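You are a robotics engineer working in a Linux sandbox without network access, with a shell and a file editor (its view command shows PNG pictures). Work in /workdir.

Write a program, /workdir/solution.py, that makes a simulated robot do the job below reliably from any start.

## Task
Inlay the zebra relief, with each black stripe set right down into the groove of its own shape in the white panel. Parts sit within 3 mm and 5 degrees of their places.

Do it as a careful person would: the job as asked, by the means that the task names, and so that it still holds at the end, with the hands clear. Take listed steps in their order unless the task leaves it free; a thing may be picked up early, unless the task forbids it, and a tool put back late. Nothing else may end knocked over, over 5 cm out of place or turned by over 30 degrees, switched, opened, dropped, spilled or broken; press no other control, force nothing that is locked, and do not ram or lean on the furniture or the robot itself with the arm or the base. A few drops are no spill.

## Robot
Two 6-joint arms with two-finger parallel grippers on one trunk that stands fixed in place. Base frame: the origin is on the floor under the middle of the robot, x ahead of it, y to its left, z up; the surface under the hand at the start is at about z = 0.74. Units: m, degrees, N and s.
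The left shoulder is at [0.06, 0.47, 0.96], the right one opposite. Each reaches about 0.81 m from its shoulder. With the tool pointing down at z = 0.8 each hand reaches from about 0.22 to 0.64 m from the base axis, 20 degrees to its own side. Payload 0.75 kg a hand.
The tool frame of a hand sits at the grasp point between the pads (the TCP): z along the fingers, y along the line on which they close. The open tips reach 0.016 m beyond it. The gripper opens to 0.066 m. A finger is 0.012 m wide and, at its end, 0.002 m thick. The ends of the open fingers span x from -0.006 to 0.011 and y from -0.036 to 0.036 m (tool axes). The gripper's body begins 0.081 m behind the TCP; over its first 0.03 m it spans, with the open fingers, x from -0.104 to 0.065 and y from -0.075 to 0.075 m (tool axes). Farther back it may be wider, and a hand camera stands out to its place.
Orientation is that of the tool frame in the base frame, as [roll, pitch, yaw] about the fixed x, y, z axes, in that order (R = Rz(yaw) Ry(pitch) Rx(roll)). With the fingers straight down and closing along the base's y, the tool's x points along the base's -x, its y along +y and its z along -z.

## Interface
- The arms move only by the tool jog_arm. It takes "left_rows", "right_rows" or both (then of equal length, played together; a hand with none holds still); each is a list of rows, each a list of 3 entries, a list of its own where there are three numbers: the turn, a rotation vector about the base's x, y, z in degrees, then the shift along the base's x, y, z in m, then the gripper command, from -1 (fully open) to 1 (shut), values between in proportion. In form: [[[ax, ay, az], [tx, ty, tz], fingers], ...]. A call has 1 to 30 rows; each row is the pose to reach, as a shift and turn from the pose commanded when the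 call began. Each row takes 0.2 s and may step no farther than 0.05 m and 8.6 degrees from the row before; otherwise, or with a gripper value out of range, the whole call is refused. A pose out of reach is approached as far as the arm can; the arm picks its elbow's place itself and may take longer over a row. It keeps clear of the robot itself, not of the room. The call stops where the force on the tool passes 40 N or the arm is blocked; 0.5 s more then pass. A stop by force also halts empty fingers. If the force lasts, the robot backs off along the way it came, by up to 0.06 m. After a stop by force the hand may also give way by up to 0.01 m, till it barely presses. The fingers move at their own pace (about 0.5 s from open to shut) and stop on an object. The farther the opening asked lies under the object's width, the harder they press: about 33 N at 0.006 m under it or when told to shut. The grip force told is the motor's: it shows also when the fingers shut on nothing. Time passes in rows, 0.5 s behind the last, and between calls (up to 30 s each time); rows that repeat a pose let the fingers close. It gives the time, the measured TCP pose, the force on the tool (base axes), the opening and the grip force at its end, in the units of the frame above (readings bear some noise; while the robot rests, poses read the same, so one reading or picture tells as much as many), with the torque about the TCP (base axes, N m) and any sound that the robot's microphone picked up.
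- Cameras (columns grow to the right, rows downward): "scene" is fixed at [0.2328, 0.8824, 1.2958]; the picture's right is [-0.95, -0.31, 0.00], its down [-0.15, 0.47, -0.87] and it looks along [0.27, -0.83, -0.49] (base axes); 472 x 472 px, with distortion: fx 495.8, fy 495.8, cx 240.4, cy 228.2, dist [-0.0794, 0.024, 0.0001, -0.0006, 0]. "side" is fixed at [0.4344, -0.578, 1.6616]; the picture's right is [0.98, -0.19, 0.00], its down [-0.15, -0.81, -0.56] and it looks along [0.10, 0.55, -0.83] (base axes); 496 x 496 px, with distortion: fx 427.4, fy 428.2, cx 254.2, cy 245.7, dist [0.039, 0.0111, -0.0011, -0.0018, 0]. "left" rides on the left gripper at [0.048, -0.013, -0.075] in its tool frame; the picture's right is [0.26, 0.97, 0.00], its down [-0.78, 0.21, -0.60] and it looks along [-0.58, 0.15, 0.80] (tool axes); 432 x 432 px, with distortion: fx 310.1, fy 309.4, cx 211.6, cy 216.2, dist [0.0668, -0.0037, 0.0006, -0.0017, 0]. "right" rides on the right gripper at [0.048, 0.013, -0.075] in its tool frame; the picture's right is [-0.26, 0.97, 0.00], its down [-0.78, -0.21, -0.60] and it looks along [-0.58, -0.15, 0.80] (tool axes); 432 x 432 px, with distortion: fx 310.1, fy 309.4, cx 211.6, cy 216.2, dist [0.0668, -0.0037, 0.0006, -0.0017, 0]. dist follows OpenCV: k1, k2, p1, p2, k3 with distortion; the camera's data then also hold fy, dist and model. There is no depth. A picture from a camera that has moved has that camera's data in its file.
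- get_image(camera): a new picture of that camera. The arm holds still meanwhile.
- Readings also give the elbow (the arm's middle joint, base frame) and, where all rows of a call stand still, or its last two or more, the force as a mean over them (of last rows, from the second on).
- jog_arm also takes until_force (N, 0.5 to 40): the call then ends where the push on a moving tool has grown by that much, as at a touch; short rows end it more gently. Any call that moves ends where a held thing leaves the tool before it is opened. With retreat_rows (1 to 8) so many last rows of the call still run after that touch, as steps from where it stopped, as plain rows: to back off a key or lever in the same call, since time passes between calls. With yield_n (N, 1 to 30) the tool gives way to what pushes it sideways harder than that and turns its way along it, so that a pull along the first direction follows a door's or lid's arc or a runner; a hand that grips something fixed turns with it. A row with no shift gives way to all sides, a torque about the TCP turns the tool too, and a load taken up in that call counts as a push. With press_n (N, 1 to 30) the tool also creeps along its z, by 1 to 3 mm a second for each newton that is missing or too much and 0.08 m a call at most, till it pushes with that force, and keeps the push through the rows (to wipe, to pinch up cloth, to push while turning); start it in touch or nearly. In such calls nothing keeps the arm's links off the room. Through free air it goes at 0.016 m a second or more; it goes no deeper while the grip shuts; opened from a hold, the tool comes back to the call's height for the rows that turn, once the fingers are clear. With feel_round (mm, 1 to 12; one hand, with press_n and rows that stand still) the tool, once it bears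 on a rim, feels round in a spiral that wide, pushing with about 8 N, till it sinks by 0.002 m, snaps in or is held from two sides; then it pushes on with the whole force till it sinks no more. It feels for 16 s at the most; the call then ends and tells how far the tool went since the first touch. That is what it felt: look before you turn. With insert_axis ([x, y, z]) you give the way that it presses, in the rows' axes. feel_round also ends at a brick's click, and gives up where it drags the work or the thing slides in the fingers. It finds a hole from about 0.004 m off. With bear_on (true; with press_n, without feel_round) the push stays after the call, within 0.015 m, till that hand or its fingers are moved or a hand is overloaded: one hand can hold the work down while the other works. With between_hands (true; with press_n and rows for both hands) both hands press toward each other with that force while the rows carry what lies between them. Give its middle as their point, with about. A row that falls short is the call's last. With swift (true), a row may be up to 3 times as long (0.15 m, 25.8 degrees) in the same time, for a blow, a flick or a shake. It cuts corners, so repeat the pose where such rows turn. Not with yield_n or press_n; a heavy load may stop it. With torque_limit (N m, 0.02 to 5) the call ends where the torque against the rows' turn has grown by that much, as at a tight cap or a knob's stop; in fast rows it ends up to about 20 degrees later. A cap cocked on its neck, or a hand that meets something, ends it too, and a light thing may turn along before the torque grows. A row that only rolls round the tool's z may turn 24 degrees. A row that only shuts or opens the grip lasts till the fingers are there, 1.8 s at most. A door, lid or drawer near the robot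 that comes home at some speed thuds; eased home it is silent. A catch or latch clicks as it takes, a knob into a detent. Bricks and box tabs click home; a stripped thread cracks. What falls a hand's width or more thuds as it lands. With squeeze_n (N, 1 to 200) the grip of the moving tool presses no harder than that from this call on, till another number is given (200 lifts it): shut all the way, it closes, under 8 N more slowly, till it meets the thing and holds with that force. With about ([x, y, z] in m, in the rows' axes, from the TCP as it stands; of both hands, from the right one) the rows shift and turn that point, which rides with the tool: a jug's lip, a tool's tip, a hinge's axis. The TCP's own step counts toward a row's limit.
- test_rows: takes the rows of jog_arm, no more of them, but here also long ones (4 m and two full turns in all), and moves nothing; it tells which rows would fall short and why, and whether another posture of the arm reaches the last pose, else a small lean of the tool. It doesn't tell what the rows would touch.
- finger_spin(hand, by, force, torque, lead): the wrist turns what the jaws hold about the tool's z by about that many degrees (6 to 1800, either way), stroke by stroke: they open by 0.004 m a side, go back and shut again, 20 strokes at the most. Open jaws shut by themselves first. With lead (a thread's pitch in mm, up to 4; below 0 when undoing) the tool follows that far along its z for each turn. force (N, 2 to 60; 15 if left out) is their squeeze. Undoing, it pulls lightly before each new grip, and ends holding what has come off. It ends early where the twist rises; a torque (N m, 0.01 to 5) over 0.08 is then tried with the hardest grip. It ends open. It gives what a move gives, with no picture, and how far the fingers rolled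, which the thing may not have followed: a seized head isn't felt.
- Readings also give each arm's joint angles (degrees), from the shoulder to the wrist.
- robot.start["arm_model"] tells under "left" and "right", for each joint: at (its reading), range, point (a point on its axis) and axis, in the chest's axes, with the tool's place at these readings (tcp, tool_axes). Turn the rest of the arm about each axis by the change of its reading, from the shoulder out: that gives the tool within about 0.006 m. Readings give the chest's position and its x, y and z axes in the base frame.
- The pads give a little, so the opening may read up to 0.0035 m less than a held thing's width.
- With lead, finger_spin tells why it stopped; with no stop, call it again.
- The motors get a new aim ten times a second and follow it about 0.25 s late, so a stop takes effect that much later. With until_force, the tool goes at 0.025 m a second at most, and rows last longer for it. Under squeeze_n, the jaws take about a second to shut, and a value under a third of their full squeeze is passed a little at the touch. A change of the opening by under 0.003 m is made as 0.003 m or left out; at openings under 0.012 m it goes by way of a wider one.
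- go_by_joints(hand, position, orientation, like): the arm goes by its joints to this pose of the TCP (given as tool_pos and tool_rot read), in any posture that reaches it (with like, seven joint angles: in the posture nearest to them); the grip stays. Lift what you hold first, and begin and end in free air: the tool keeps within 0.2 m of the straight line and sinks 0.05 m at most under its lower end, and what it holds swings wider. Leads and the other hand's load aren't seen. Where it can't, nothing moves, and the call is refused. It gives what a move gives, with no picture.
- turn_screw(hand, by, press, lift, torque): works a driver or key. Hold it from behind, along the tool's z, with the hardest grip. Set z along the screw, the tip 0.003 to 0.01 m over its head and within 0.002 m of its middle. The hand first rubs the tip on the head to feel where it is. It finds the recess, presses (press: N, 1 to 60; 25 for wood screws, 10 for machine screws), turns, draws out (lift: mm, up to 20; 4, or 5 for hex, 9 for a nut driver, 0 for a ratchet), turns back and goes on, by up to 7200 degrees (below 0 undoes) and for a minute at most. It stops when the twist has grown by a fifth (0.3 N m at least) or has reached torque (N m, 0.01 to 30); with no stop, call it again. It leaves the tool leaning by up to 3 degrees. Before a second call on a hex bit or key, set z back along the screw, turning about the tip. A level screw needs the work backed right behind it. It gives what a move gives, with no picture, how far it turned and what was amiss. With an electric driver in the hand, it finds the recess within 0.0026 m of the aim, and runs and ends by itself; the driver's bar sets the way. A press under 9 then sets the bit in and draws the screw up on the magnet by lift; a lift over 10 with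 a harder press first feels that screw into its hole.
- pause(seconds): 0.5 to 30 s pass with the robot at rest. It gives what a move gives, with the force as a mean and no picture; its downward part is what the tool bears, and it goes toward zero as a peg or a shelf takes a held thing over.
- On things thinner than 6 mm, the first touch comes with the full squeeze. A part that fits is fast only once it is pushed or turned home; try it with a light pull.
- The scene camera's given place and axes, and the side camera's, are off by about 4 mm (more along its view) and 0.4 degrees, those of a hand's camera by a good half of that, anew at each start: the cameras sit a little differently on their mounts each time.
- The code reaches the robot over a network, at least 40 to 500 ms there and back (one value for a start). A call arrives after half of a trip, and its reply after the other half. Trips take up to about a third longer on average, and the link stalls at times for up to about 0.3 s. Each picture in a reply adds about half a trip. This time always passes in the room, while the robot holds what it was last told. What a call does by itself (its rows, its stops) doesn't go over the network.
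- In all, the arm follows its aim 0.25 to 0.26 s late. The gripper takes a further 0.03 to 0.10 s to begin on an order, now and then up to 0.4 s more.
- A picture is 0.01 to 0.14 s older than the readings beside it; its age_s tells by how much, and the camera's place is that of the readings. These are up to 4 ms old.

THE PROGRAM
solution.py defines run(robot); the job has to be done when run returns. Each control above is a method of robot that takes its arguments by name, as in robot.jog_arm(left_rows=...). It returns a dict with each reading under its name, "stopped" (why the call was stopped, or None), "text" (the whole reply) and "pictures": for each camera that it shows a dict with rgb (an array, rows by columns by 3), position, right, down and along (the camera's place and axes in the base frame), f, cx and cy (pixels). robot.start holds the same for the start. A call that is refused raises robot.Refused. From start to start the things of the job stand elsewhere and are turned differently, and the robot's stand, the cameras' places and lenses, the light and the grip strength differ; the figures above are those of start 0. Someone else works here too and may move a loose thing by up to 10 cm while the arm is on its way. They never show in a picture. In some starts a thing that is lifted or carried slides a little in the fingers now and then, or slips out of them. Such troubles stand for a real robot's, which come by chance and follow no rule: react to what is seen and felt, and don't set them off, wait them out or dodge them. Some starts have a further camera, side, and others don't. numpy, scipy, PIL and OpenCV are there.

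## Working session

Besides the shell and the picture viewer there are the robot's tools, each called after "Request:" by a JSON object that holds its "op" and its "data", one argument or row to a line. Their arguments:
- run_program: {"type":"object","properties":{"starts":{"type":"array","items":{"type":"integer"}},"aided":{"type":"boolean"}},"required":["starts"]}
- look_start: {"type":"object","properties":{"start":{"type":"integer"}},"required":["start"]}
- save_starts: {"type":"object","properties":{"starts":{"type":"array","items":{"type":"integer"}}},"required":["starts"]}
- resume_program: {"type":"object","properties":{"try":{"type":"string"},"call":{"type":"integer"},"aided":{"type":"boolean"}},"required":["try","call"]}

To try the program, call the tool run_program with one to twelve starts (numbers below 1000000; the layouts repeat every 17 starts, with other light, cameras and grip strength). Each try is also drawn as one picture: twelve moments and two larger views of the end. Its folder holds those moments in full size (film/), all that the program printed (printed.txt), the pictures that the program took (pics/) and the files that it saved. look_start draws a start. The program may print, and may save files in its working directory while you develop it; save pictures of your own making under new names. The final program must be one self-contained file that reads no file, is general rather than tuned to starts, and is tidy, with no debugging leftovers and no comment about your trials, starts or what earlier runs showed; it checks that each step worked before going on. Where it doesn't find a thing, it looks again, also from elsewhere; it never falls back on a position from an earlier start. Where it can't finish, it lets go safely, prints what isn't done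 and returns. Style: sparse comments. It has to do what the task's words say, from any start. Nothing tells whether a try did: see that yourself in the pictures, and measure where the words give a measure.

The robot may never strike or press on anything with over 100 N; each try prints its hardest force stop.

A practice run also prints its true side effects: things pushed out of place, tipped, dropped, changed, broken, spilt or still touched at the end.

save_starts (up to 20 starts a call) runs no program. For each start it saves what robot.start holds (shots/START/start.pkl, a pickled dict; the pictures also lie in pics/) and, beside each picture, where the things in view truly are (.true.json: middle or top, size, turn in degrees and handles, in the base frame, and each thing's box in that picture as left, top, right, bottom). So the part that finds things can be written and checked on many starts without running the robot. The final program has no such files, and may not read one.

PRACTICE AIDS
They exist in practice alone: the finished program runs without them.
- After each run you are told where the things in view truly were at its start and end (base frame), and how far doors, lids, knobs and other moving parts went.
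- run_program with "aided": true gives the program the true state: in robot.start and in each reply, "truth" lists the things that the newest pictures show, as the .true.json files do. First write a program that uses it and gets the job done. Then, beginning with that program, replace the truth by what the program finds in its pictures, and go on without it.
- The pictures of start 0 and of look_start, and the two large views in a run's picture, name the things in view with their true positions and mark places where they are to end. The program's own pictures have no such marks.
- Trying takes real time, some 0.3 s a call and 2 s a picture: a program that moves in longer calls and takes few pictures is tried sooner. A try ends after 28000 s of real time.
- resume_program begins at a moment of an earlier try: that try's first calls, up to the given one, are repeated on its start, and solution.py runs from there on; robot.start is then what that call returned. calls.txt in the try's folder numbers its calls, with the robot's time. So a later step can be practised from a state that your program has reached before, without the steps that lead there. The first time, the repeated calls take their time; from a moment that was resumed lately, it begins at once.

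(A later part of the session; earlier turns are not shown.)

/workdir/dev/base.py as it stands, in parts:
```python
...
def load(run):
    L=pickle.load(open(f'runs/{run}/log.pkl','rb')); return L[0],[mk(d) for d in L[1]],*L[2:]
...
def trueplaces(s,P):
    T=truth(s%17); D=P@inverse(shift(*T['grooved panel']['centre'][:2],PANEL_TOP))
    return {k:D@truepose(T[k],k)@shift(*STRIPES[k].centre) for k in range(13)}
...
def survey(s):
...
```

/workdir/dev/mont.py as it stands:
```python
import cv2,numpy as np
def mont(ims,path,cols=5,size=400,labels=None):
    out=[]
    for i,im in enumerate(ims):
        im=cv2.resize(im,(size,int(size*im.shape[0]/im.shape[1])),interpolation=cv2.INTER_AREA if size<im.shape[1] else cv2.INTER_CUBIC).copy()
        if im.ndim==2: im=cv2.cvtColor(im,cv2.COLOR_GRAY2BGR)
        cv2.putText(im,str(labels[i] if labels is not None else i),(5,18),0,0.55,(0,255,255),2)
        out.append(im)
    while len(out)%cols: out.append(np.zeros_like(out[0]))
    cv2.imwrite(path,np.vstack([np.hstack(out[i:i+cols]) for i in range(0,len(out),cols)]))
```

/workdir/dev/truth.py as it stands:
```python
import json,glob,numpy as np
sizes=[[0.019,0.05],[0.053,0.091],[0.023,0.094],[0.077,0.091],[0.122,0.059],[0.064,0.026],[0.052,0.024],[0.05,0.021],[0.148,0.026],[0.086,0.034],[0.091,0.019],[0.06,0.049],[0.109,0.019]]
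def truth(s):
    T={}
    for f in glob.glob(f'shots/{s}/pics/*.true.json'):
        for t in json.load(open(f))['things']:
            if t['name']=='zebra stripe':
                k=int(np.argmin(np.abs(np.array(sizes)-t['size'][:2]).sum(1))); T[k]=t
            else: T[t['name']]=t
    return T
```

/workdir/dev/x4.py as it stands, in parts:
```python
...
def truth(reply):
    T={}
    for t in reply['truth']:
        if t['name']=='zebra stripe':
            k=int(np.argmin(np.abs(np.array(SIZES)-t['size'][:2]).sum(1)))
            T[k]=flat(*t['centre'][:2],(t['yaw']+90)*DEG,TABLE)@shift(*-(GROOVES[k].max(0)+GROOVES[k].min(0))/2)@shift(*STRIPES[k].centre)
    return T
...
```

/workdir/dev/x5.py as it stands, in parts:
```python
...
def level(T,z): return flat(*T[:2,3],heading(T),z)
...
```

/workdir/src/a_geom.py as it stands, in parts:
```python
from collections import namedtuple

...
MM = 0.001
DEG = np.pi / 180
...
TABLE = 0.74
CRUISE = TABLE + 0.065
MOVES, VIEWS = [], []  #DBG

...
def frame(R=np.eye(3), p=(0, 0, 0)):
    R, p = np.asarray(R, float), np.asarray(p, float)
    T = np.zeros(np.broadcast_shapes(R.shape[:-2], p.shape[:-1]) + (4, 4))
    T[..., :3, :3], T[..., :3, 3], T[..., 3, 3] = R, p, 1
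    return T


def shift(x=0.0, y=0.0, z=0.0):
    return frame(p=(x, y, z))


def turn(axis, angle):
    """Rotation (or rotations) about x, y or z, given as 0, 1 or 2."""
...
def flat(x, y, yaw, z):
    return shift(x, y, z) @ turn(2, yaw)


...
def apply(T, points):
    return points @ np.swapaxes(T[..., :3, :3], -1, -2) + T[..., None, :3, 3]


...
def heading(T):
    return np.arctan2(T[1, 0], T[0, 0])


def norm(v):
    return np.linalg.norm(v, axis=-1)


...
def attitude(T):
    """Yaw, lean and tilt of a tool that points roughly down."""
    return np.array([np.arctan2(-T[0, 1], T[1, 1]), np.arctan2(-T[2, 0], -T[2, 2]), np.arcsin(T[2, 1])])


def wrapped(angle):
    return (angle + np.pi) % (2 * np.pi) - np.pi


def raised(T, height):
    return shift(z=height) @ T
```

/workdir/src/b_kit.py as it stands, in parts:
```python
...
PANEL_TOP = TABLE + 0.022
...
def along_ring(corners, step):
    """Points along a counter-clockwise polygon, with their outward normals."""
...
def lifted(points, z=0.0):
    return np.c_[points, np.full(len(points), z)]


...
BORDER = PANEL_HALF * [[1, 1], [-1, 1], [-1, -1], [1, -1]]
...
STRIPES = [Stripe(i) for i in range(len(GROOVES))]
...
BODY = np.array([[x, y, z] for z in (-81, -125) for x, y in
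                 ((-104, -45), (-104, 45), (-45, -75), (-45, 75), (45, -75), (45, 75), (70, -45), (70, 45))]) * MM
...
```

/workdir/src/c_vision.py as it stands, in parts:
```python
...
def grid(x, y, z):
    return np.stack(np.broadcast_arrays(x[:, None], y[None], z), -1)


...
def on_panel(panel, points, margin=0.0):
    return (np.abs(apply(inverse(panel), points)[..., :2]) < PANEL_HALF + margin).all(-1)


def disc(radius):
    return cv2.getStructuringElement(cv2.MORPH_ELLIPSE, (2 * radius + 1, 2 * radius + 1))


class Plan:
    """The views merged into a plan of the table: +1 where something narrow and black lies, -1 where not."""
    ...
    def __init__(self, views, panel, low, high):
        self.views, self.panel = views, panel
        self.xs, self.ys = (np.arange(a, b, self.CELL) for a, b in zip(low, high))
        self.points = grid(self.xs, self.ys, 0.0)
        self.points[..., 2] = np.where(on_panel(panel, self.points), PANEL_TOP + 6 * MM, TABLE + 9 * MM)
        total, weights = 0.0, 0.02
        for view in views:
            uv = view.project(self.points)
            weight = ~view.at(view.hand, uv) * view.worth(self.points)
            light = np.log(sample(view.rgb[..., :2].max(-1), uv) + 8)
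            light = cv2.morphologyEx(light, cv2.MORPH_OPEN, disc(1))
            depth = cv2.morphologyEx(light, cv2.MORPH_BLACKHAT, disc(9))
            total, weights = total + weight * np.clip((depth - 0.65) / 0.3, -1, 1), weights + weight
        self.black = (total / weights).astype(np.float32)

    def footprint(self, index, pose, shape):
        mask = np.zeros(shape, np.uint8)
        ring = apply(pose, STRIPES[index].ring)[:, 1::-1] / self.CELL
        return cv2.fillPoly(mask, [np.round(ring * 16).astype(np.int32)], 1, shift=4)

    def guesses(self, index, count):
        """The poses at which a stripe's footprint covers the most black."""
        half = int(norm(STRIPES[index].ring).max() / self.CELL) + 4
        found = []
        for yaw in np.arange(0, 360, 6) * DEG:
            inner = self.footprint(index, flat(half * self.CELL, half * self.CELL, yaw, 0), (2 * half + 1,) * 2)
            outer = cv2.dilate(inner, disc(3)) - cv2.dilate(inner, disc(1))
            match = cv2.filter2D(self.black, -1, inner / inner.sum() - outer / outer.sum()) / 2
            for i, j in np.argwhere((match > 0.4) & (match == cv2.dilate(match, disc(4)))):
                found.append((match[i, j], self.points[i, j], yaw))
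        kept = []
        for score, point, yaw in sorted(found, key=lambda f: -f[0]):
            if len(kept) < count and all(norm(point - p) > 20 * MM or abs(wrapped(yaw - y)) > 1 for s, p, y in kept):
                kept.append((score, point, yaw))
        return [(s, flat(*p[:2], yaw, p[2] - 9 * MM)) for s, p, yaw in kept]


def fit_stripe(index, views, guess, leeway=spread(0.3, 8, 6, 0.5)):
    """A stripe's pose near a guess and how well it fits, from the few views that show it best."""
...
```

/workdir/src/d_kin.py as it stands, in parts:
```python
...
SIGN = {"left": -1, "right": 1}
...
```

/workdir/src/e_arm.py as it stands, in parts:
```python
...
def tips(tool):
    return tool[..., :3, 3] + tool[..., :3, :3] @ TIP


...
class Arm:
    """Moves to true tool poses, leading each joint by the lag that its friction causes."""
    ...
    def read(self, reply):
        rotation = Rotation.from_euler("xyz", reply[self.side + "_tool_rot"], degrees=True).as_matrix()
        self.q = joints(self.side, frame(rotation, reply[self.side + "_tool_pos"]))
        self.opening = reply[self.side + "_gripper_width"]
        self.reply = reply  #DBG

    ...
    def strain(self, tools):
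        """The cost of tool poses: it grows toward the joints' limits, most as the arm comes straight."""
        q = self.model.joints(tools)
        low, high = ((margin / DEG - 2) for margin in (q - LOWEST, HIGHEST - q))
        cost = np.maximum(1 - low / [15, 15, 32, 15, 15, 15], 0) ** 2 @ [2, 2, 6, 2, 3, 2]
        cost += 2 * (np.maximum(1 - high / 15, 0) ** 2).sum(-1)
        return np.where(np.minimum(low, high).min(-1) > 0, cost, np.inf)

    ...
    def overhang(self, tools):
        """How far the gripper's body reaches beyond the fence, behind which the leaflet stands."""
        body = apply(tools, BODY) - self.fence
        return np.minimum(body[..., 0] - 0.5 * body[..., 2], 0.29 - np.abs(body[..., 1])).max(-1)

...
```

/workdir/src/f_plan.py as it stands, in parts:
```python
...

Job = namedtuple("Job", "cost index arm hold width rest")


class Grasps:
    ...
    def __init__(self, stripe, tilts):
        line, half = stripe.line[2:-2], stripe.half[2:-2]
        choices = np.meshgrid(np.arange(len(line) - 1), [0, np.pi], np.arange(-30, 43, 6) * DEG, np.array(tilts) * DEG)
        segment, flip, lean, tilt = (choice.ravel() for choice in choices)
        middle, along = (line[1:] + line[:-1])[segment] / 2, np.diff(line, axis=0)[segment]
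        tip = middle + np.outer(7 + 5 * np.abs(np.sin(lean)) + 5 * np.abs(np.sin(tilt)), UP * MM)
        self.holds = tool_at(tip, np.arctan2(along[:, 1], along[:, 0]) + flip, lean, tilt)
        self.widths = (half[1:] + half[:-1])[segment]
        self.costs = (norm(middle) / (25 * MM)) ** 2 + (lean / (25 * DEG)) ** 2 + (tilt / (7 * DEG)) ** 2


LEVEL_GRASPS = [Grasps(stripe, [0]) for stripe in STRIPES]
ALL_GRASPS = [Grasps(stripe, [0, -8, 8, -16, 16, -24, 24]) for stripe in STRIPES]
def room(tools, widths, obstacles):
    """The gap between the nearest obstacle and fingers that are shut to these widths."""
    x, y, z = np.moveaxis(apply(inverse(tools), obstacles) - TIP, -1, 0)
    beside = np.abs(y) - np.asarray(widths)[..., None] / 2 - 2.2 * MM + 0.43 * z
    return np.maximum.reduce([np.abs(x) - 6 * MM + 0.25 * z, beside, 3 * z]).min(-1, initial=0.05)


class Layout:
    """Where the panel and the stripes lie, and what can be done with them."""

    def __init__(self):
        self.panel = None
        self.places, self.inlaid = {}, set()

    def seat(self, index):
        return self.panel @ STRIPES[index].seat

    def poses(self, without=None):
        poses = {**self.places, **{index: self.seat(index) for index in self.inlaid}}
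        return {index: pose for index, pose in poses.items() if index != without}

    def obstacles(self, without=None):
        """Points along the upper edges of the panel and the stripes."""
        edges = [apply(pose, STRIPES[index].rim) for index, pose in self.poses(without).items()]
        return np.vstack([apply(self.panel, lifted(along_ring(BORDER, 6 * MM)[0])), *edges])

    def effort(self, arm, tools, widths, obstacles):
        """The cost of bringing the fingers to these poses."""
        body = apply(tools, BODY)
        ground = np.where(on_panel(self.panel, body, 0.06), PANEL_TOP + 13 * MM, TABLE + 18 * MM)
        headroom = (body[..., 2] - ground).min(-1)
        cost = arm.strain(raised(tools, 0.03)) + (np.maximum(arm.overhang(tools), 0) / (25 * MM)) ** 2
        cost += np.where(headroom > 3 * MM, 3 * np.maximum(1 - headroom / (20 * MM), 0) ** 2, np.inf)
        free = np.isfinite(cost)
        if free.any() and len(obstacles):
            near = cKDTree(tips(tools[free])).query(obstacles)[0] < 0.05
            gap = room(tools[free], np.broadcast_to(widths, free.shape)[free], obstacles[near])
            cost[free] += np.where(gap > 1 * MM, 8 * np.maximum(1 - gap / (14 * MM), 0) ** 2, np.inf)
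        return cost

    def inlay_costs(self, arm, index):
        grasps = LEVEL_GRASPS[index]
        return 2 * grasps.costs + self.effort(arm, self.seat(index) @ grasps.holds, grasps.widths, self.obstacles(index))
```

```bash
cd /workdir && cat dev/base.py dev/x5.py; cat dev/pl1.py
```

```text
import sys,time,pickle,os,glob,json; sys.path.insert(0,'dev')
exec(''.join(open(f).read() for f in sorted(glob.glob('src/[a-z]_*.py'))))
from mont import mont
from truth import truth
np.set_printoptions(suppress=True,linewidth=220,precision=2)
def mount(side):
    s=SIGN[side]; R=np.array([[-.256*s,.967,0],[-.776,-.205*s,-.596],[-.576,-.153*s,.803]]).T; u,_,v=np.linalg.svd(R)
    return frame(u@v,[.0477,.0127*s,-.0751])
def calviews(run):
    f=f'dev/cv_{run}.pkl'
    P,log=pickle.load(open(f'runs/{run}/log.pkl','rb')); D=pickle.load(open('dev/k1.pkl','rb')); V=[]
    for side in SIGN:
        c=Calibration(side,mount(side)); c.learn([(joints(side,o['read']),o['P']@o['cam']) for o in D[run,side]])
        for l in log:
            if l['kind']=='pic' and l['side']==side:
                v=View(l['pic']); v.q=joints(side,v.pose@inverse(mount(side))); t=c.tool(v.q); v.pose=t@c.mount; v.side=side
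                v.hand=v.draw([apply(t,f) for f in fingers(0.066)],5); V.append(v)
    return shift(*P),V
def truepose(t,k):
    return flat(*t['centre'][:2],(t['yaw']+90)*DEG,TABLE)@shift(*-(GROOVES[k].max(0)+GROOVES[k].min(0))/2)
U=np.array([DEG]*3+[MM]*3)
def mk(d):
    v=View.__new__(View); v.__dict__.update(d); v.rgb=v.rgb.astype(np.float32); v.dulled={}; return v
def load(run):
    L=pickle.load(open(f'runs/{run}/log.pkl','rb')); return L[0],[mk(d) for d in L[1]],*L[2:]
def bgr(v,g=1): return (255*(v.rgb/255)**g).astype(np.uint8)[...,::-1].copy()
def trueplaces(s,P):
    T=truth(s%17); D=P@inverse(shift(*T['grooved panel']['centre'][:2],PANEL_TOP))
    return {k:D@truepose(T[k],k)@shift(*STRIPES[k].centre) for k in range(13)}
def overlay(v,poses,Z=3,size=130,centre=None,g=.7):
    im=cv2.resize(bgr(v,g),None,fx=Z,fy=Z,interpolation=cv2.INTER_CUBIC)
    for (m,T),col in zip(poses,[(0,0,255),(0,255,0),(255,0,255),(0,255,255)]*5):
        for q in v.project(apply(T,m.outline(v,T)[0])): cv2.circle(im,tuple(np.round((q+.5)*Z-.5).astype(int)),1,col,-1)
    if size is None: return im
    c=v.project(poses[0][1][:3,3] if centre is None else centre); c=np.clip(c-size/2,0,432-size).astype(int)
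    return im[int(c[1]*Z):int((c[1]+size)*Z),int(c[0]*Z):int((c[0]+size)*Z)]

def survey(s):
    f=f'/tmp/sv{s}.pkl'
    P,V,vals=load(f'012_start{s}'); st=pickle.load(open(f'shots/{s}/start.pkl','rb'))
    class R: start=st
    A={}
    for side in SIGN:
        a=A[side]=Arm(R,side); S=[]
        if os.path.exists(f): a.model.adopt(pickle.load(open(f,'rb'))[side])
        else:
          for v in V:
            if v.side==side:
                g=track_panel(v,P,rough=True)
                if g.good: S.append(sighting(v,g))
          a.model.learn(S,P)
    pickle.dump({k:a.model.values for k,a in A.items()},open(f,'wb'))
    return P,[A[v.side].place(v) for v in V],A

# Ways to look for the left arm, mirrored for the right one: distance, yaw, lean and tilt.
PANEL_LOOKS = [(0.33, -50, -15, 0), (0.22, 70, -15, 12), (0.22, -10, -10, -12), (0.20, -45, 25, 0),
               (0.25, -100, -20, 10), (0.25, -140, -5, 0)]
TABLE_LOOKS = [(0.25, 0.20, 0.33, -75, -30), (0.20, 0.36, 0.36, -75, -20), (0.34, 0.47, 0.33, -105, -20),
               (0.75, 0.46, 0.36, -90, -25), (0.62, 0.37, 0.36, -90, -20), (0.56, 0.30, 0.36, -90, -30)]
def level(T,z): return flat(*T[:2,3],heading(T),z)
def run(robot):
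    A={k:Arm(robot,k) for k in SIGN}
    fits=[find_panel(View(robot.start['pictures'][c]),np.arange(-180,180,4)*DEG) for c in ('scene','side') if c in robot.start['pictures']]
    P=level(max(fits,key=lambda f:f.count).pose,PANEL_TOP); print(P)
    for a in A.values(): a.fence=P[0,3]+.125
    for side,other in (('left','right'),('right','left')):
        A[other].park(); a=A[side]; s=-SIGN[side]; S=[]
        for d,yaw,lean,tilt in PANEL_LOOKS:
            T=a.watch(P[:3,3]+[-.03,.04*s,0],d,s*yaw*DEG,lean*DEG,s*tilt*DEG); a.travel(T); v=a.look()
            f=track_panel(v,P,rough=True); how='t'
            if not f.good: f=find_panel(v,heading(P)+np.arange(-9,10,3)*DEG); how='s'
            if f.good: S.append((v.q,P@inverse(f.pose)@v.pose)); w=a.model.learn(S)/MM
            print(side,how,f.count,round(f.share,2),round(w,2),a.reply['time_s'],(tips(a.tool)-tips(T))/MM,a.q/DEG)
        print(a.model.values/np.r_[[DEG]*9,[MM]*3,[DEG]*3,[MM]*3])
        for x,y,d,yaw,lean in TABLE_LOOKS:
            T=a.watch(np.array([x,s*y,TABLE]),d,s*yaw*DEG,lean*DEG); a.travel(T); v=a.look()
            print(side,a.reply['time_s'],(tips(a.tool)-tips(T))/MM,a.q/DEG)
    for v in VIEWS: A[v.side].place(v); v.rgb=v.rgb.astype(np.uint8)
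    pickle.dump((P,[v.__dict__ for v in VIEWS],{k:a.model.values for k,a in A.items()}),open('log.pkl','wb'))
from base import *
class R: start=pickle.load(open('shots/0/start.pkl','rb'))
A={s:Arm(R,s) for s in SIGN}; L=Layout()
for y in (.055,.105):
  for x in (.49,.46,.44,.42,.41,.40,.38):
    L.panel=shift(x,y,PANEL_TOP); o=''
    for k in range(13):
        L.inlaid=set(range(k)); b=[]
        for s,a in A.items():
            a.fence=np.array([max(x,.442)+.125,y,TABLE]); c=L.inlay_costs(a,k); i=c.argmin(); b.append((c[i],s[0],attitude(LEVEL_GRASPS[k].holds[i])[1]/DEG))
        c,s,l=min(b); o+=f' {k}:{c:4.1f}{s}{l:3.0f}'
    print(x,y,o)
```

```bash
cd /workdir && cat dev/x4.py; cat dev/fake0.py; cat dev/truth.py; ls runs/011_start3 runs/011_start3/* | head -40; cat runs/011_start3/printed.txt | head -80
```

```text
exec_=None
def calibrate(arm,P):
    s=SIGN[arm.side]; S=[]; V=[]
    for r,az,z,yaw,lean,tilt in [(.33,50,.95,0,-15,0),(.47,40,.86,-60,-20,10),(.52,60,.84,50,-10,-12),(.52,30,.86,-110,-5,0),(.6,45,.82,0,25,0),(.55,50,.84,120,-15,12)]:
        p=shoulder(arm.side)+r*np.array([np.cos(az*DEG),s*np.sin(az*DEG),0]); p[2]=z
        T=downward(p,s*(az-yaw)*DEG,lean*DEG,s*tilt*DEG)
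        if not arm.reaches(T): print('skip',arm.model.joints(T)/DEG); continue
        arm.go(T); v=arm.look()
        f=track_panel(v,P,rough=True)
        if not f.good: f=max((track_panel(v,g,rough=True) for g in panel_guesses(v,np.arange(-9,10,3)*DEG)),key=lambda f:f.count)
        if f.good:
            S.append((v.q,P@inverse(f.pose)@v.pose)); w=arm.model.learn(S)/MM
    print(w,arm.model.values/np.r_[[DEG]*9,[MM]*3,[DEG]*3,[MM]*3])
U=np.array([DEG]*3+[MM]*3)
def err(arm,T): return np.r_[Rotation.from_matrix(arm.tool[:3,:3]@T[:3,:3].T).as_rotvec()/DEG,(arm.tool-T)[:3,3]/MM]
SIZES=[[0.019,0.05],[0.053,0.091],[0.023,0.094],[0.077,0.091],[0.122,0.059],[0.064,0.026],[0.052,0.024],[0.05,0.021],[0.148,0.026],[0.086,0.034],[0.091,0.019],[0.06,0.049],[0.109,0.019]]
def truth(reply):
    T={}
    for t in reply['truth']:
        if t['name']=='zebra stripe':
            k=int(np.argmin(np.abs(np.array(SIZES)-t['size'][:2]).sum(1)))
            T[k]=flat(*t['centre'][:2],(t['yaw']+90)*DEG,TABLE)@shift(*-(GROOVES[k].max(0)+GROOVES[k].min(0))/2)@shift(*STRIPES[k].centre)
    return T
def grasps(k):
    line=STRIPES[k].line[2:-2]; mid=(line[1:]+line[:-1])/2; d=line[1:]-line[:-1]
    for m,e in zip(mid,d):
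        for flip in (0,1):
            for lean in range(-30,41,5):
                yield norm(m)/.01+abs(lean)/5, downward(m+[0,0,.007+.005*abs(np.sin(lean*DEG))],np.arctan2(e[1],e[0])+flip*np.pi,lean*DEG)@shift(-.0023,0,-.016)
def snap(a,tag,k):
    v=a.look(); LOG.append((tag,k,v.__dict__)); return v
def dither_path(n=24):
    t=np.arange(1,n+1)/n; ph=t*2*np.pi*3; r=np.minimum(1+2.5*t,3*(1-t)/.15+0)*MM
    return np.c_[r*np.cos(ph),r*np.sin(ph),r/MM*.5*DEG*np.sin(ph*1.6)]
def run(robot):
    P=shift(*[t['centre'] for t in robot.start['truth'] if 'panel' in t['name']][0])@shift(z=.011); X=truth(robot.start)
    A={k:Arm(robot,k) for k in SIGN}; park=lambda k:downward([.28,-.42*SIGN[k],1.0],0)
    A['right'].go(park('right')); a=A['left']; calibrate(a,P); done={}; rng=np.random.default_rng(1)
    for k in (7,1,8):
        seat=P@STRIPES[k].seat
        G=[(c+3*norm(((seat@g@shift(.04))-P)[:2,3]/PANEL_HALF),g) for c,g in grasps(k) if a.reaches(X[k]@g) and a.reaches(seat@g) and a.reaches(shift(z=.04)@seat@g)]
        if not G: print('no grasp',k); continue
        c,g=min(G,key=lambda g:g[0]); print('grasp',c,g[:3,3]/MM,np.arccos(-g[2,2])/DEG)
        a.go(shift(z=.02)@a.tool); a.grip=-1; a.go(shift(z=.04)@X[k]@g); v=snap(a,'hover',k)
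        f=Fit(STRIPES[k],[v],X[k],spread(.3,3,3,.5),np.array([3,2,1.5,1,.7])*MM); print(k,'hover',f.count,f.share,untwist(inverse(X[k])@f.pose)/U); x=f.pose
        a.set_opening(.034); a.go(shift(z=.015)@x@g,15*MM); a.go(x@g,6*MM); print(' at',err(a,x@g))
        a.set_opening(0); print(' closed',err(a,x@g),a.opening,a.reply['left_gripper_force']); held=inverse(g)
        held=held@shift((inverse(a.tool@held)@x)[0,3]*0)
        h=inverse(a.tool)@x; h[1,3]=held[1,3]; held=h
        a.go(shift(z=.055)@a.tool,15*MM)
        for trial in range(18):
            mode=trial%3
            if mode==0: an=rng.uniform(0,6.28); off=flat(.002*np.cos(an),.002*np.sin(an),rng.normal()*.7*DEG,0)
            a.go(shift(z=.025)@seat@inverse(held),20*MM); v=snap(a,'over',k)
            f=Fit(STRIPES[k],[v],v.tool@held,spread(1,2,1,.5),np.array([3,2,1.5,1,.7])*MM); h2=inverse(v.tool)@f.pose
            hid=v.hand|v.draw(np.vstack([STRIPES[j].solids(p) for j,p in {**done,k:f.pose}.items()]),2)
            fp=track_panel(v,P,hid); print('   hand',f.count,round(f.share,2),untwist(inverse(held)@h2)/U,'panel',fp.count,round(fp.share,2),untwist(inverse(seat)@fp.pose@STRIPES[k].seat)/U)
            if trial==0: held=h2
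            if fp.good: P=flat(*fp.pose[:2,3],heading(fp.pose),PANEL_TOP); s2=fp.pose@STRIPES[k].seat; seat=flat(*s2[:2,3],heading(s2),PANEL_TOP-DEPTH); P=seat@inverse(STRIPES[k].seat)
            T=seat@off@inverse(held); E=lambda:untwist(inverse(seat)@a.tool@held)/U
            a.go(shift(z=.008)@T,5*MM); e0=E(); t0=a.reply['time_s']
            if mode==2:
                r=robot.jog_arm(left_rows=[[[0,0,0],[0,0,0],1.0]]*2,press_n=6,feel_round=4,insert_axis=[0,0,-1]); a.read(r); a.aim=a.q+sag(a.q); print('     ',r['stopped'],r['text'].split('\n')[0][:300]); e1=e0
                if trial==2: print(r['text'])
            else:
                a.go(shift(z=-.002)@T,3*MM,True); e1=E()
                if mode==0:
                    path=a.model.joints(np.array([seat@off@flat(x,y,w,-.002)@inverse(held) for x,y,w in dither_path()])); q=a.q; a.q=path[-1]; a.aim0=a.aim
                    aims=a.aims_for(path); a.q=q; a.send(aims,True)
                else:
                    S=a.tool@held; use=[0,3,4,5]
                    J=np.array([untwist(inverse(S)@a.model.tool(a.q+1e-4*np.eye(6)[j])@held)/1e-4 for j in use]).T*np.array([.02,.02,.1,1,1,.3])[:,None]
                    dq=np.zeros((24,6)); dq[:,use]=np.linalg.lstsq(J,np.array([[0,0,w*.1,x,y,0] for x,y,w in dither_path()]).T,rcond=None)[0].T
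                    lead=np.clip(np.diff(dq,axis=0,prepend=0*dq[:1])/(.05*DEG),-1,1)*a.LAG; base=a.aim.copy(); base[use]=(a.model.joints(T)+sag(a.q))[use]
                    a.send(list(base+dq+lead),True)
            print(k,mode,'pre',e0[2:],'touch',e1[2:],'end',E(),a.reply['left_wrist_force'],round(a.reply['time_s']-t0,1),'OK' if E()[5]<2 else 'FAIL')
            if trial<17: a.go(shift(z=.012)@a.tool,5*MM)
        snap(a,'down',k)
        a.set_opening(a.opening+.008); a.go(shift(z=.04)@a.tool,8*MM); a.set_opening(.066); snap(a,'after',k); done[k]=seat
    pickle.dump((P,LOG),open('log.pkl','wb'))
from base import *
exec(open('dev/x5.py').read())
class R: start=pickle.load(open('shots/26/start.pkl','rb'))
for P in (shift(.542,.055,PANEL_TOP),shift(.442,.105,PANEL_TOP)):
  for side in SIGN:
    a=Arm(R,side); s=-SIGN[side]; a.fence=P[0,3]+.125
    def follow(tools,touching=False):
        q=a.model.joints(np.array(tools)); print(side,len(q),'slack',(a.slack(np.array(tools)).min()/DEG).round(),'step',(np.abs(np.diff(np.vstack([a.q,q]),axis=0)).max(0)/DEG).round(),tips(tools[-1]),(q[-1]/DEG).round()); a.q=q[-1]
    a.follow=follow; a.park()
    for d,yaw,lean,tilt in PANEL_LOOKS: a.travel(a.watch(P[:3,3]+[-.03,.04*s,0],d,s*yaw*DEG,lean*DEG,s*tilt*DEG))
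    for x,y,d,yaw,lean in TABLE_LOOKS: a.travel(a.watch(np.array([x,s*y,TABLE]),d,s*yaw*DEG,lean*DEG))
    a.parked=False; a.park()
import json,glob,numpy as np
sizes=[[0.019,0.05],[0.053,0.091],[0.023,0.094],[0.077,0.091],[0.122,0.059],[0.064,0.026],[0.052,0.024],[0.05,0.021],[0.148,0.026],[0.086,0.034],[0.091,0.019],[0.06,0.049],[0.109,0.019]]
def truth(s):
    T={}
    for f in glob.glob(f'shots/{s}/pics/*.true.json'):
        for t in json.load(open(f))['things']:
            if t['name']=='zebra stripe':
                k=int(np.argmin(np.abs(np.array(sizes)-t['size'][:2]).sum(1))); T[k]=t
            else: T[t['name']]=t
    return T
runs/011_start3/calls.txt
runs/011_start3/film.png
runs/011_start3/log.pkl
runs/011_start3/printed.txt
runs/011_start3/solution.py

runs/011_start3:
calls.txt
film
film.png
log.pkl
pics
printed.txt
solution.py

runs/011_start3/film:
00_0s.png
01_26s.png
02_62s.png
03_101s.png
04_135s.png
05_186s.png
06_259s.png
07_336s.png
08_423s.png
09_525s.png
10_723s.png
11_863s.png

runs/011_start3/pics:
000_left.json
000_left.png
000_right.json
000_right.png
000_scene.json
000_scene.png
000_side.json
000_side.png
004_left.json
004_left.png
0.14002837093336393 [-0.19  0.1   0.1   0.48  1.23  2.25 -0.03  0.    0.01  4.79  0.81  1.4  -0.01  0.13 -0.02 -1.02  1.55  1.66]
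grasp 1.8243434956731326 [ 0.22  5.22 23.  ] 0.0
7 hover 61 0.8133333333333334 [-0.    0.04 -0.32 -0.07  0.14  0.1 ]
 at [ 0.24  0.74 -0.27 -2.03  1.87 -0.29]
 closed [ 0.14  0.44 -0.27 -1.23  1.78 -0.41] 0.0128 32.7
   hand 17 0.57 [ 0.03  0.05  0.06  0.27 -0.26 -0.03] panel 154 1.0 [ 0.02  0.02  0.04 -0.37  0.21 -0.11]
7 0 pre [ 0.68 -0.03 -1.05 10.84] touch [ 0.7   0.44 -1.49  3.93] end [-0.56 -0.48  1.19  0.74 -0.54  2.85] [15.4, -12.5, 0.1] 7.2 FAIL
   hand 19 0.63 [-0.14 -0.16  0.09 -0.31 -0.04  0.04] panel 156 1.0 [-0.03  0.03 -0.03 -0.03 -0.1   0.12]
7 1 pre [ 0.51 -1.89 -1.42 10.26] touch [ 0.51 -1.58 -1.64  4.57] end [-0.16 -0.06  0.91 -2.41 -0.97  4.18] [-1.3, -0.7, 12.7] 7.2 FAIL
   hand 17 0.57 [-0.05  0.03  0.24  0.13  0.11 -0.01] panel 148 0.99 [-0.05 -0.02  0.04 -0.05  0.22  0.09]
      None time_s: 95.0
time_s: 95.0
left_tool_pos: [0.4676, 0.159, 0.7802]
left_tool_rot: [-176.7, -2.2, -75.1]
left_wrist_force: [9.4, 0.0, 9.6]
left_mean force: [1.43, 0.35, 10.64]
left_wrist_torque: [0.01, -0.05, -0.02]
left_gripper_width: 0.0128
left_gripper_force: 33.1
left_joint angles: [37.9, 42.5, 0.0, 80.1, -1.6, 53.6, 143.6]
left_elbow: [0.255, 0.319, 1.1409]
right_tool_pos: [0.2774, -0.4205, 1.0001]
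right_tool_rot: [-179.8, 0.5, 180.0]
right_wrist_force: [0.5, 0.4, -0.6]
right_mean force: [0.95, 0.26, -0.21]
right_wrist_torque: [0.02, 0.03, 0.01]
right_gripper_width: 0.0659
right_gripper_force: 0.2
right_joint angles: [13.1, -25.0, 0.0, 126.0, -0.3, 78.6, 13.2]
right_elbow: [-0.011, -0.4871, 1.257]
left joints allow a turn about the tool's z of: [320.0, -30.0]
the left tool went since the first touch: [-0.0006, 0.0001, -0.0033]
chest position: [-0.0001, 0.0, 0.9598]
chest axes: [[1.0, 0.0, 0.0], [0.0, 1.0, 0.0], [0.0, 0.0, 1.0]]
7 2 pre [ 0.27  0.29 -1.74 12.35] touch [ 0.27  0.29 -1.74 12.35] end [-0.7  -1.88  0.74  1.09 -3.    0.66] [9.4, 0.0, 9.6] 17.8 OK
   hand 14 0.47 [-0.1  -0.08 -0.05 -0.42 -0.04  0.03] panel 8 0.06 [-0.55 -0.33  1.1   0.67 -0.83 -0.98]
7 0 pre [-1.14  1.5   0.66 10.29] touch [-1.12  2.84  0.27  5.12] end [-0.26 -0.67 -0.92  3.95  0.06  4.92] [12.7, -9.7, 1.5] 7.2 FAIL
   hand 24 0.8 [-0.11 -0.03  1.16 -0.16  0.34  0.02] panel 10 0.06 [-0.37 -0.82  1.96  2.24 -1.6  -1.51]
7 1 pre [-1.13  1.69  2.43  8.06] touch [-0.72  2.42  1.69  4.55] end [-0.24 -0.36 -0.72  2.72  1.55  4.25] [7.4, -5.1, 11.0] 7.0 FAIL
   hand 24 0.8 [-0.08  0.06  1.05 -0.16  0.5   0.  ] panel 11 0.07 [-0.57 -0.77  2.17  1.98 -1.18 -2.11]
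      None time_s: 134.9
7 2 pre [-0.74  1.19  2.23 10.07] touch [-0.74  1.19  2.23 10.07] end [-0.83 -0.59 -0.72 11.66  5.53  3.74] [-15.3, 13.3, 11.2] 13.4 FAIL
   hand 24 0.8 [-0.05 -0.06  0.73 -0.31  0.7   0.03] panel 9 0.07 [-0.4   0.24  1.26  1.62 -2.22  1.14]
7 0 pre [ 0.07 -1.54 -0.79 10.95] touch [0.29 0.09 0.14 3.55] end [-0.39 -0.43  0.68  0.85  0.6   3.65] [13.4, -10.6, 0.3] 7.2 FAIL
   hand 28 0.93 [-0.07  0.01  0.71 -0.26  0.67  0.02] panel 10 0.07 [ 0.27 -0.8   1.92  0.21 -3.    0.57]
7 1 pre [-0.12  0.52  1.08 10.94] touch [-0.02 -0.63 -0.01  3.56] end [-0.16 -0.15  0.07 -1.39 -0.19  3.57] [-5.7, 3.7, 9.8] 7.2 FAIL
   hand 23 0.77 [-0.1  -0.09  0.64 -0.25  0.74  0.03] panel 14 0.08 [-0.74 -0.92  0.89 -2.43 -0.13 -2.06]
      None time_s: 174.6
7 2 pre [ 0.08  0.78 -0.29 13.84] touch [ 0.08  0.78 -0.29 13.84] end [-0.72 -0.81  0.69 10.07  3.61  3.42] [-12.2, 12.8, 9.6] 13.2 FAIL
   hand 22 0.73 [-0.01 -0.14  0.26 -0.23  0.75  0.04] panel 7 0.05 [-0.31 -0.64  1.44  1.9  -0.52 -1.14]
7 0 pre [ 0.46 -0.72 -1.69  9.06] touch [ 0.47  1.37 -4.56  3.66] end [-0.47 -0.46  0.78  1.1  -4.8   3.65] [16.7, -12.7, 0.1] 7.0 FAIL
   hand 20 0.67 [-0.02 -0.16  0.62 -0.38  0.77  0.05] panel 10 0.07 [-0.41 -0.82  1.99  2.5  -0.86 -1.57]
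7 1 pre [ 0.17  1.11 -2.38 11.04] touch [ 0.38  3.41 -3.95  3.54] end [-0.56 -0.57  0.48  4.92 -4.65  3.43] [-1.1, -0.1, 7.5] 7.2 FAIL
   hand 25 0.83 [-0.04  0.05  1.1  -0.28  0.68  0.01] panel 12 0.08 [ 1.56 -0.65  0.49 -0.22 -6.13  6.72]
      None time_s: 214.3
7 2 pre [ 0.37  1.36  0.13 11.15] touch [ 0.37  1.36  0.13 11.15] end [-0.23 -0.68  0.58 10.82  2.32  3.21] [-12.1, 11.6, 9.1] 13.2 FAIL
   hand 20 0.67 [-0.04 -0.18  0.12 -0.29  0.84  0.05] panel 7 0.05 [-0.46 -0.7   1.87  1.99 -0.58 -1.55]
7 0 pre [ 0.16 -3.04 -3.62 10.78] touch [ 0.08 -1.11 -2.19  3.26] end [-0.36 -0.52  0.38  0.09 -2.06  3.44] [14.5, -11.7, -0.3] 7.2 FAIL
   hand 20 0.67 [-0.05 -0.19  0.42 -0.38  0.86  0.06] panel 10 0.07 [-0.49 -0.72  1.75  2.12 -0.41 -1.81]
7 1 pre [ 0.57 -0.12 -0.66 11.45] touch [ 0.49 -0.49 -2.09  3.14] end [-0.44 -0.23  0.38 -2.13 -2.    3.07] [2.6, -2.9, 10.1] 7.2 FAIL
   hand 20 0.67 [-0.06 -0.17  0.42 -0.33  0.84  0.05] panel 11 0.07 [-0.08  0.13  1.85  2.58 -3.53  3.11]
      None time_s: 258.6
7 2 pre [ 0.18 -0.44 -0.5  10.54] touch [ 0.18 -0.44 -0.5  10.54] end [ -0.54  -1.64   0.44 -11.77  -4.26  -0.01] [15.6, -11.3, 10.1] 17.8 OK
   hand 19 0.63 [-0.14 -0.02  0.43 -0.45  0.79  0.04] panel 15 0.1 [ 0.   -1.49  1.62  3.2   3.24 -1.47]
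7 0 pre [ 0.45 -0.86 -1.66  7.01] touch [ 0.38  3.36 -3.45  3.91] end [-0.35 -0.93  0.29  3.77 -4.63  3.8 ] [13.2, -11.0, -2.2] 7.0 FAIL
   hand 21 0.7 [-0.14 -0.07  0.15 -0.05  0.64  0.03] panel 11 0.07 [-1.   -0.8   0.95 -4.07  3.27 -6.14]
7 1 pre [ 0.47  0.77 -2.49 10.76] touch [ 0.47  0.96 -2.37  3.66] end [-0.02 -0.23  0.47  1.18 -2.03  3.45] [-7.2, 4.3, 9.8] 7.2 FAIL
   hand 20 0.67 [-0.12 -0.12  0.2  -0.14  0.67  0.04] panel 11 0.06 [-1.86 -0.26  0.52 -3.48  3.28 -7.96]
      None time_s: 296.7
7 2 pre [ 0.47 -0.14 -1.15 10.36] touch [ 0.47 -0.14 -1.15 10.36] end [-1.25 -1.39  0.23 -7.02 -5.53  3.03] [13.6, -15.5, 11.1] 11.4 FAIL
grasp 2.8073470828154172 [-0.05 -9.   23.  ] 0.0
1 hover 119 0.937007874015748 [-0.06  0.04  0.18  0.82  0.4   0.24]
 at [ 0.19  0.11  0.15 -0.01  1.46 -0.99]
 closed [ 0.2   0.01  0.15  0.79  1.07 -1.3 ] 0.0124 32.8
   hand 42 0.79 [ 0.25 -0.05 -0.36  0.08 -0.2  -0.03] panel 19 0.15 [ 2.34  0.39  0.95 -2.28  0.43  6.18]
1 0 pre [-0.46 -1.11  0.22  9.34] touch [-0.25 -0.04 -0.    4.6 ] end [-0.21 -0.57 -0.35  1.9   0.61  4.97] [23.6, -15.9, 1.4] 7.0 FAIL
   hand 42 0.78 [ 0.21  0.33 -0.3  -0.11  0.03  0.06] panel 14 0.12 [-0.28  0.4   0.26 -0.12 -0.87  0.77]
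1 1 pre [ 0.04 -0.07 -0.02 13.79] touch [ 0.05  1.46 -0.77  4.73] end [-0.26 -0.45  0.35  0.15 -0.21  4.57] [0.3, -0.6, 10.9] 7.4 FAIL
   hand 40 0.75 [ 0.15  0.21 -0.07  0.03  0.02  0.02] panel 19 0.16 [ 1.8  -0.51  1.44 -2.02  0.39  5.26]
      None time_s: 357.8
```

View /workdir/start0/pics/000_side.png

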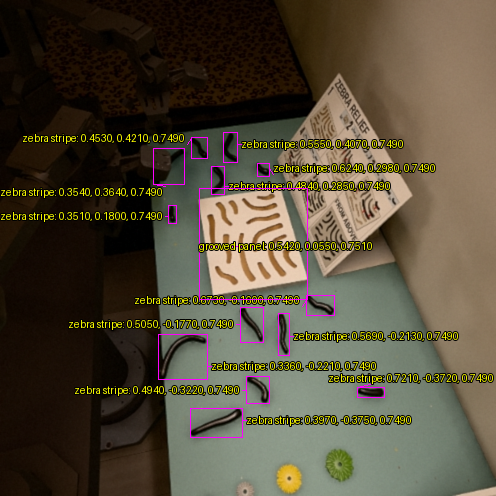

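View /workdir/start0/pics/000_scene.png

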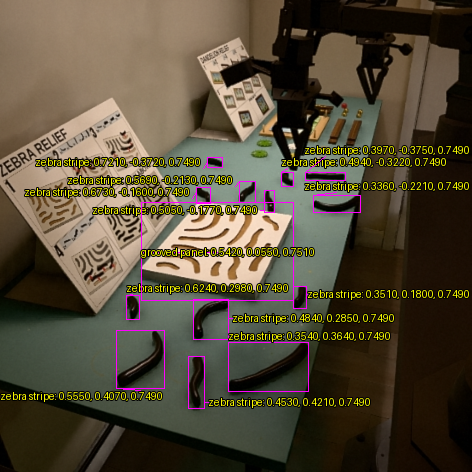

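```bash
cd /workdir && python - <<'E'
s=open('src/c_vision.py').read()
old=s[s.index("    def footprint(self, index, pose, shape):"):s.index("    def guesses(self, index, count):")]
new='''    def footprint(self, index, pose, shape):
        mask = np.zeros(shape, np.uint8)
        ring = apply(pose, STRIPES[index].ring)[:, 1::-1] / self.CELL
        return cv2.fillPoly(mask, [np.round(ring * 16).astype(np.int32)], 1, shift=4)

    def claim(self, index, pose):
        """Takes a stripe's black off the plan, unless another stripe has claimed it."""
        mask = self.footprint(index, shift(-self.xs[0], -self.ys[0]) @ pose, self.black.shape)
        if (mask & self.claimed).sum() > 0.25 * mask.sum():
            return False
        self.claimed |= mask
        self.black[cv2.dilate(mask, disc(2)) > 0] = -1
        return True

'''
s=s.replace(old,new)
s=s.replace("""        self.black = (total / weights).astype(np.float32)
""","""        self.black = (total / weights).astype(np.float32)
        self.claimed = np.zeros(self.black.shape, np.uint8)
""")
s=s.replace("        self.views, self.panel = views, panel\n","")
s=s.replace("return [(s, flat(*p[:2], yaw, p[2] - 9 * MM)) for s, p, yaw in kept]","return [flat(*point[:2], yaw, point[2] - 9 * MM) for _, point, yaw in kept]")
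s+='''

def identify(views, plan, wanted):
    """Poses of the wanted stripes; the surest matches claim their black first."""
    found = {}
    for bar in (0.78, 0.68, 0.55):
        fits = [(*fit_stripe(index, views, guess), index)
                for index in sorted(wanted - set(found)) for guess in plan.guesses(index, 6)]
        for quality, pose, index in sorted(fits, key=lambda fit: -fit[0]):
            if quality > bar and index not in found and plan.claim(index, pose):
                found[index] = pose
                QUALITY[index] = quality, fits  #DBG
    return found
'''
open('src/c_vision.py','w').write(s)
s=open('src/a_geom.py').read()
s=s.replace("MOVES, VIEWS = [], []  #DBG","MOVES, VIEWS, QUALITY = [], [], {}  #DBG")
open('src/a_geom.py','w').write(s)
E
cat > dev/id1.py <<'E'
from base import *
for s in map(int,sys.argv[1:]):
    P,V,A=survey(s); X=trueplaces(s,P); t=time.time()
    pl=Plan(V,P,(.1,-.6),(.85,.65)); F=identify(V,pl,set(range(13))); o=''
    for k in range(13):
        if k not in F: o+=f' {k}:MISSING'; continue
        e=norm(apply(F[k],STRIPES[k].line)-apply(X[k],STRIPES[k].line)).max()/MM
        q,fits=QUALITY[k]
        riv=max([f[0] for f in fits if norm(f[1][:3,3]-F[k][:3,3])<.03 and not (f[2]==k and abs(wrapped(heading(f[1])-heading(F[k])))<.5)]+[0])
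        if e>2 or q-riv<.15: o+=f' {k}:e{e:.1f},q{q:.2f}/{riv:.2f}'
    print(s,round(time.time()-t),o,flush=True)
    pickle.dump((P,F),open(f'/tmp/id{s}.pkl','wb'))
E
export OMP_NUM_THREADS=1; (python dev/id1.py 0 1 2 3 4 5 &  python dev/id1.py 8 26 11 12 15 16; wait)
```

```text
8 12  7:e4.9,q0.59/0.41
0 12  6:e0.5,q0.84/0.71
26 9 
1 11 
11 12 
2 13  8:e5.6,q0.72/0.49
12 9 
3 10  2:e1.0,q0.89/0.74
15 9 
4 10  6:e0.2,q0.82/0.69
16 10 
5 10 
```

```bash
cd /workdir && python - <<'E'
s=open('src/f_plan.py').read()
s=s[:s.index("class Layout:")]
s=s.replace("""        self.widths = (half[1:] + half[:-1])[segment]
""","""        self.widths = (half[1:] + half[:-1])[segment]
        self.stances = np.moveaxis(np.arange(len(segment)).reshape(choices[0].shape), 1, -1).reshape(-1, len(line) - 1)
""")
s+='''class Layout:
    """Where the panel and the stripes lie, and what can be done with them."""

    def __init__(self, panel):
        self.panel, self.places, self.inlaid = panel, {}, set()
        self.bounds, self.pull = None, 0.0
        self.failures, self.chance = Counter(), np.random.default_rng(0)

    def seat(self, index):
        return self.panel @ STRIPES[index].seat

    def poses(self, without=None):
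        poses = {**self.places, **{index: self.seat(index) for index in self.inlaid}}
        return {index: pose for index, pose in poses.items() if index != without}

    def obstacles(self, without=None):
        """Points along the upper edges of the panel and the stripes."""
        edges = [apply(pose, STRIPES[index].rim) for index, pose in self.poses(without).items()]
        return np.vstack([apply(self.panel, lifted(along_ring(BORDER, 6 * MM)[0])), *edges])

    def in_lane(self, points, margin):
        """Whether points lie where the panel is or is still to be pulled."""
        return np.any([on_panel(shift(-x) @ self.panel, points, margin) for x in (0, self.pull)], 0)

    def blockers(self):
        return [index for index, pose in self.places.items()
                if not on_panel(self.panel, pose[None, :3, 3]).any()
                and self.in_lane(apply(pose, STRIPES[index].rim), 15 * MM).any()]

    def effort(self, arm, tools, widths=0.0, obstacles=()):
        """The cost of bringing the fingers to these poses."""
        body = apply(tools, BODY)
        ground = np.where(on_panel(self.panel, body, 0.06), PANEL_TOP + 13 * MM, TABLE + 18 * MM)
        headroom = (body[..., 2] - ground).min(-1)
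        cost = arm.strain(raised(tools, 0.03)) + (np.maximum(arm.overhang(tools), 0) / (25 * MM)) ** 2
        cost += np.where(headroom > 3 * MM, 3 * np.maximum(1 - headroom / (20 * MM), 0) ** 2, np.inf)
        free = np.isfinite(cost)
        if free.any() and len(obstacles):
            near = cKDTree(tips(tools[free])).query(obstacles)[0] < 0.05
            gap = room(tools[free], widths[free], obstacles[near])
            cost[free] += np.where(gap > 1 * MM, 8 * np.maximum(1 - gap / (14 * MM), 0) ** 2, np.inf)
        return cost

    def grasp_costs(self, arm, index, pose, grasps):
        """After failures, chance makes other grasps than before the cheapest."""
        costs = grasps.costs + self.effort(arm, pose @ grasps.holds, grasps.widths, self.obstacles(index))
        return costs + self.chance.uniform(0, 1.5 * self.failures[index], len(costs))

    def inlay_costs(self, arm, index):
        return self.grasp_costs(arm, index, self.seat(index), LEVEL_GRASPS[index])

    def direct(self, arm, index):
        grasps = LEVEL_GRASPS[index]
        costs = self.inlay_costs(arm, index) + self.grasp_costs(arm, index, self.places[index], grasps)
        best = costs.argmin()
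        return Job(costs[best], index, arm, grasps.holds[best], grasps.widths[best], None)

    def rests(self, index):
        """Free poses for a stripe on the part of the table where the kit was laid out, with their costs."""
        low, high = self.bounds
        spots = frame(p=grid(*(np.arange(a, b, 20 * MM) for a, b in zip(low, high)), TABLE))
        poses = (spots[:, :, None] @ turn(2, np.arange(0, 360, 30) * DEG)).reshape(-1, 4, 4)
        rims = apply(poses, STRIPES[index].rim[::3])
        free = ((rims[..., :2] > low) & (rims[..., :2] < high) & ~self.in_lane(rims, 20 * MM)[..., None]).all((1, 2))
        gaps = cKDTree(self.obstacles(index)).query(rims[free])[0].min(-1, initial=0.04)
        return poses[free][gaps > 18 * MM], 3 * (1 - gaps[gaps > 18 * MM] / 0.04)

    def relay(self, arms, index):
        """The best way to put a stripe down somewhere else, from where it can be inlaid."""
        (rests, costs), level, grasps = self.rests(index), LEVEL_GRASPS[index], ALL_GRASPS[index]
        onward = np.full(len(rests), 40.0)
        for arm in arms:
            inlay = self.inlay_costs(arm, index) + level.costs
            best = [row[inlay[row].argmin()] for row in level.stances if inlay[row].min() < 40]
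            total = inlay[best] + self.effort(arm, rests[:, None] @ level.holds[best])
            onward = np.minimum(onward, total.min(-1, initial=np.inf))
        jobs = [Job(np.inf, index, None, None, None, None)]
        for arm in arms if len(rests) else ():
            pick = self.grasp_costs(arm, index, self.places[index], grasps)
            for best in np.argsort(pick)[:6]:
                total = RELAY_COST + pick[best] + self.effort(arm, rests @ grasps.holds[best]) + costs + onward
                total += norm(rests[:, :3, 3] - self.places[index][:3, 3])
                jobs.append(Job(total.min(), index, arm, grasps.holds[best], grasps.widths[best], rests[total.argmin()]))
        return cheapest(jobs)

    def job(self, arms, index):
        job = cheapest([self.direct(arm, index) for arm in arms])
        return job if job.cost < 1.5 * RELAY_COST else cheapest([job, self.relay(arms, index)])


def cheapest(jobs):
    return min(jobs, key=lambda job: job.cost)
'''
s=s.replace('''Job = namedtuple("Job", "cost index arm hold width rest")
''','''Job = namedtuple("Job", "cost index arm hold width rest")
RELAY_COST = 4
''')
open('src/f_plan.py','w').write(s)
s=open('src/a_geom.py').read()
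s=s.replace("from collections import namedtuple","from collections import Counter, namedtuple")
open('src/a_geom.py','w').write(s)
E
cat > dev/pl2.py <<'E'
from base import *
class R: start=pickle.load(open('shots/0/start.pkl','rb'))
A=[Arm(R,s) for s in SIGN]
def d(j):
    at=attitude(j.hold)/DEG; return f"{j.index}{j.arm.side[0]}{j.cost:.0f}"+(f"/{at[1]:.0f}" if abs(at[1])>20 else '')+(f"t{at[2]:.0f}" if abs(at[2])>1 else '')+(f"->({j.rest[0,3]:.2f},{j.rest[1,3]:.2f})" if j.rest is not None else '')
for s in map(int,sys.argv[1:]):
    t=time.time(); T=truth(s); P=shift(*T['grooved panel']['centre'][:2],PANEL_TOP); L=Layout(P); L.places=trueplaces(s,P)
    for a in A: a.fence=np.array([P[0,3]+.125,P[1,3],TABLE])
    o=L.obstacles()[:,:2]; L.bounds=o.min(0),o.max(0); o=f'{s} x{L.bounds[0][0]:.2f}:'
    L.pull=min(P[0,3]-.41,.135) if P[0,3]>.45 else 0
    for k in L.blockers() if L.pull else []:
        j=L.relay(A,k); o+=' B'+d(j); L.places[k]=j.rest
    L.panel=shift(-L.pull)@P; L.pull=0
    for G in (range(5),range(5,9),range(9,13)):
        for _ in range(12):
            todo=[k for k in G if k not in L.inlaid]
            if not todo: break
            j=cheapest([L.direct(a,k) for k in todo for a in A])
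            if j.cost>6: j=cheapest([L.job(A,k) for k in todo])
            if not np.isfinite(j.cost): o+=f' STUCK{todo}'; break
            if j.cost>6: o+=' '+d(j)
            if j.rest is None: L.inlaid.add(j.index); del L.places[j.index]
            else: L.places[j.index]=j.rest
    print(o,round(time.time()-t),flush=True)
E
export OMP_NUM_THREADS=1; (python dev/pl2.py 0 1 2 3 4 5 6 7 8 &  python dev/pl2.py 9 10 11 12 13 14 15 16; wait)
```

```text
9 x0.31: B7l4->(0.37,0.23) 3l6/-24 2r12->(0.35,-0.17) 2l6/36 2
0 x0.29: B7l4->(0.35,0.25) 2r11->(0.33,-0.17) 6r7/36->(0.57,-0.37) 11r13/36t8->(0.55,-0.23) 3
10 x0.32: 2r11->(0.36,-0.16) 0
11 x0.26: B8l5->(0.30,0.35) 2r6->(0.30,-0.11) 5r6/-30 1
1 x0.25: 4r7/36 5r8->(0.29,-0.11) 1
2 x0.33: B7l4->(0.39,0.25) 2r13/36 6r8t8->(0.59,-0.31) 1
12 x0.34: 2r9->(0.40,-0.10) 5r8/36 11r8/36->(0.52,-0.18) 2
13 x0.26: B4r11->(0.30,-0.15) B7l4->(0.34,0.25) 2r9->(0.30,-0.17) 1
3 x0.27: 2r10->(0.31,-0.18) 6r6t-8->(0.55,-0.24) 11r9/42->(0.55,-0.24) 2
14 x0.32: B10l8/30->(0.60,0.30) 2r14/30->(0.36,-0.16) 2l6/30 1
4 x0.19: 5r8->(0.27,-0.11) 1
5 x0.30: B10l7/-24->(0.38,0.38) 2r11->(0.34,-0.16) 11r7/-30 2
15 x0.28: B7l4->(0.32,0.28) 2r7->(0.34,-0.10) 5r6/30 6r9/42 2
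6 x0.30: B10l6->(0.48,0.25) 2r13t8->(0.34,-0.17) 1
7 x0.33: 2r15/42 1
16 x0.31: B10l6->(0.33,0.40) 0l6 2r17/24t-8->(0.35,-0.16) 11r6/30 2
8 x0.28: B7l4->(0.32,0.24) 2r10->(0.32,-0.16) 11r6/-24 2
```

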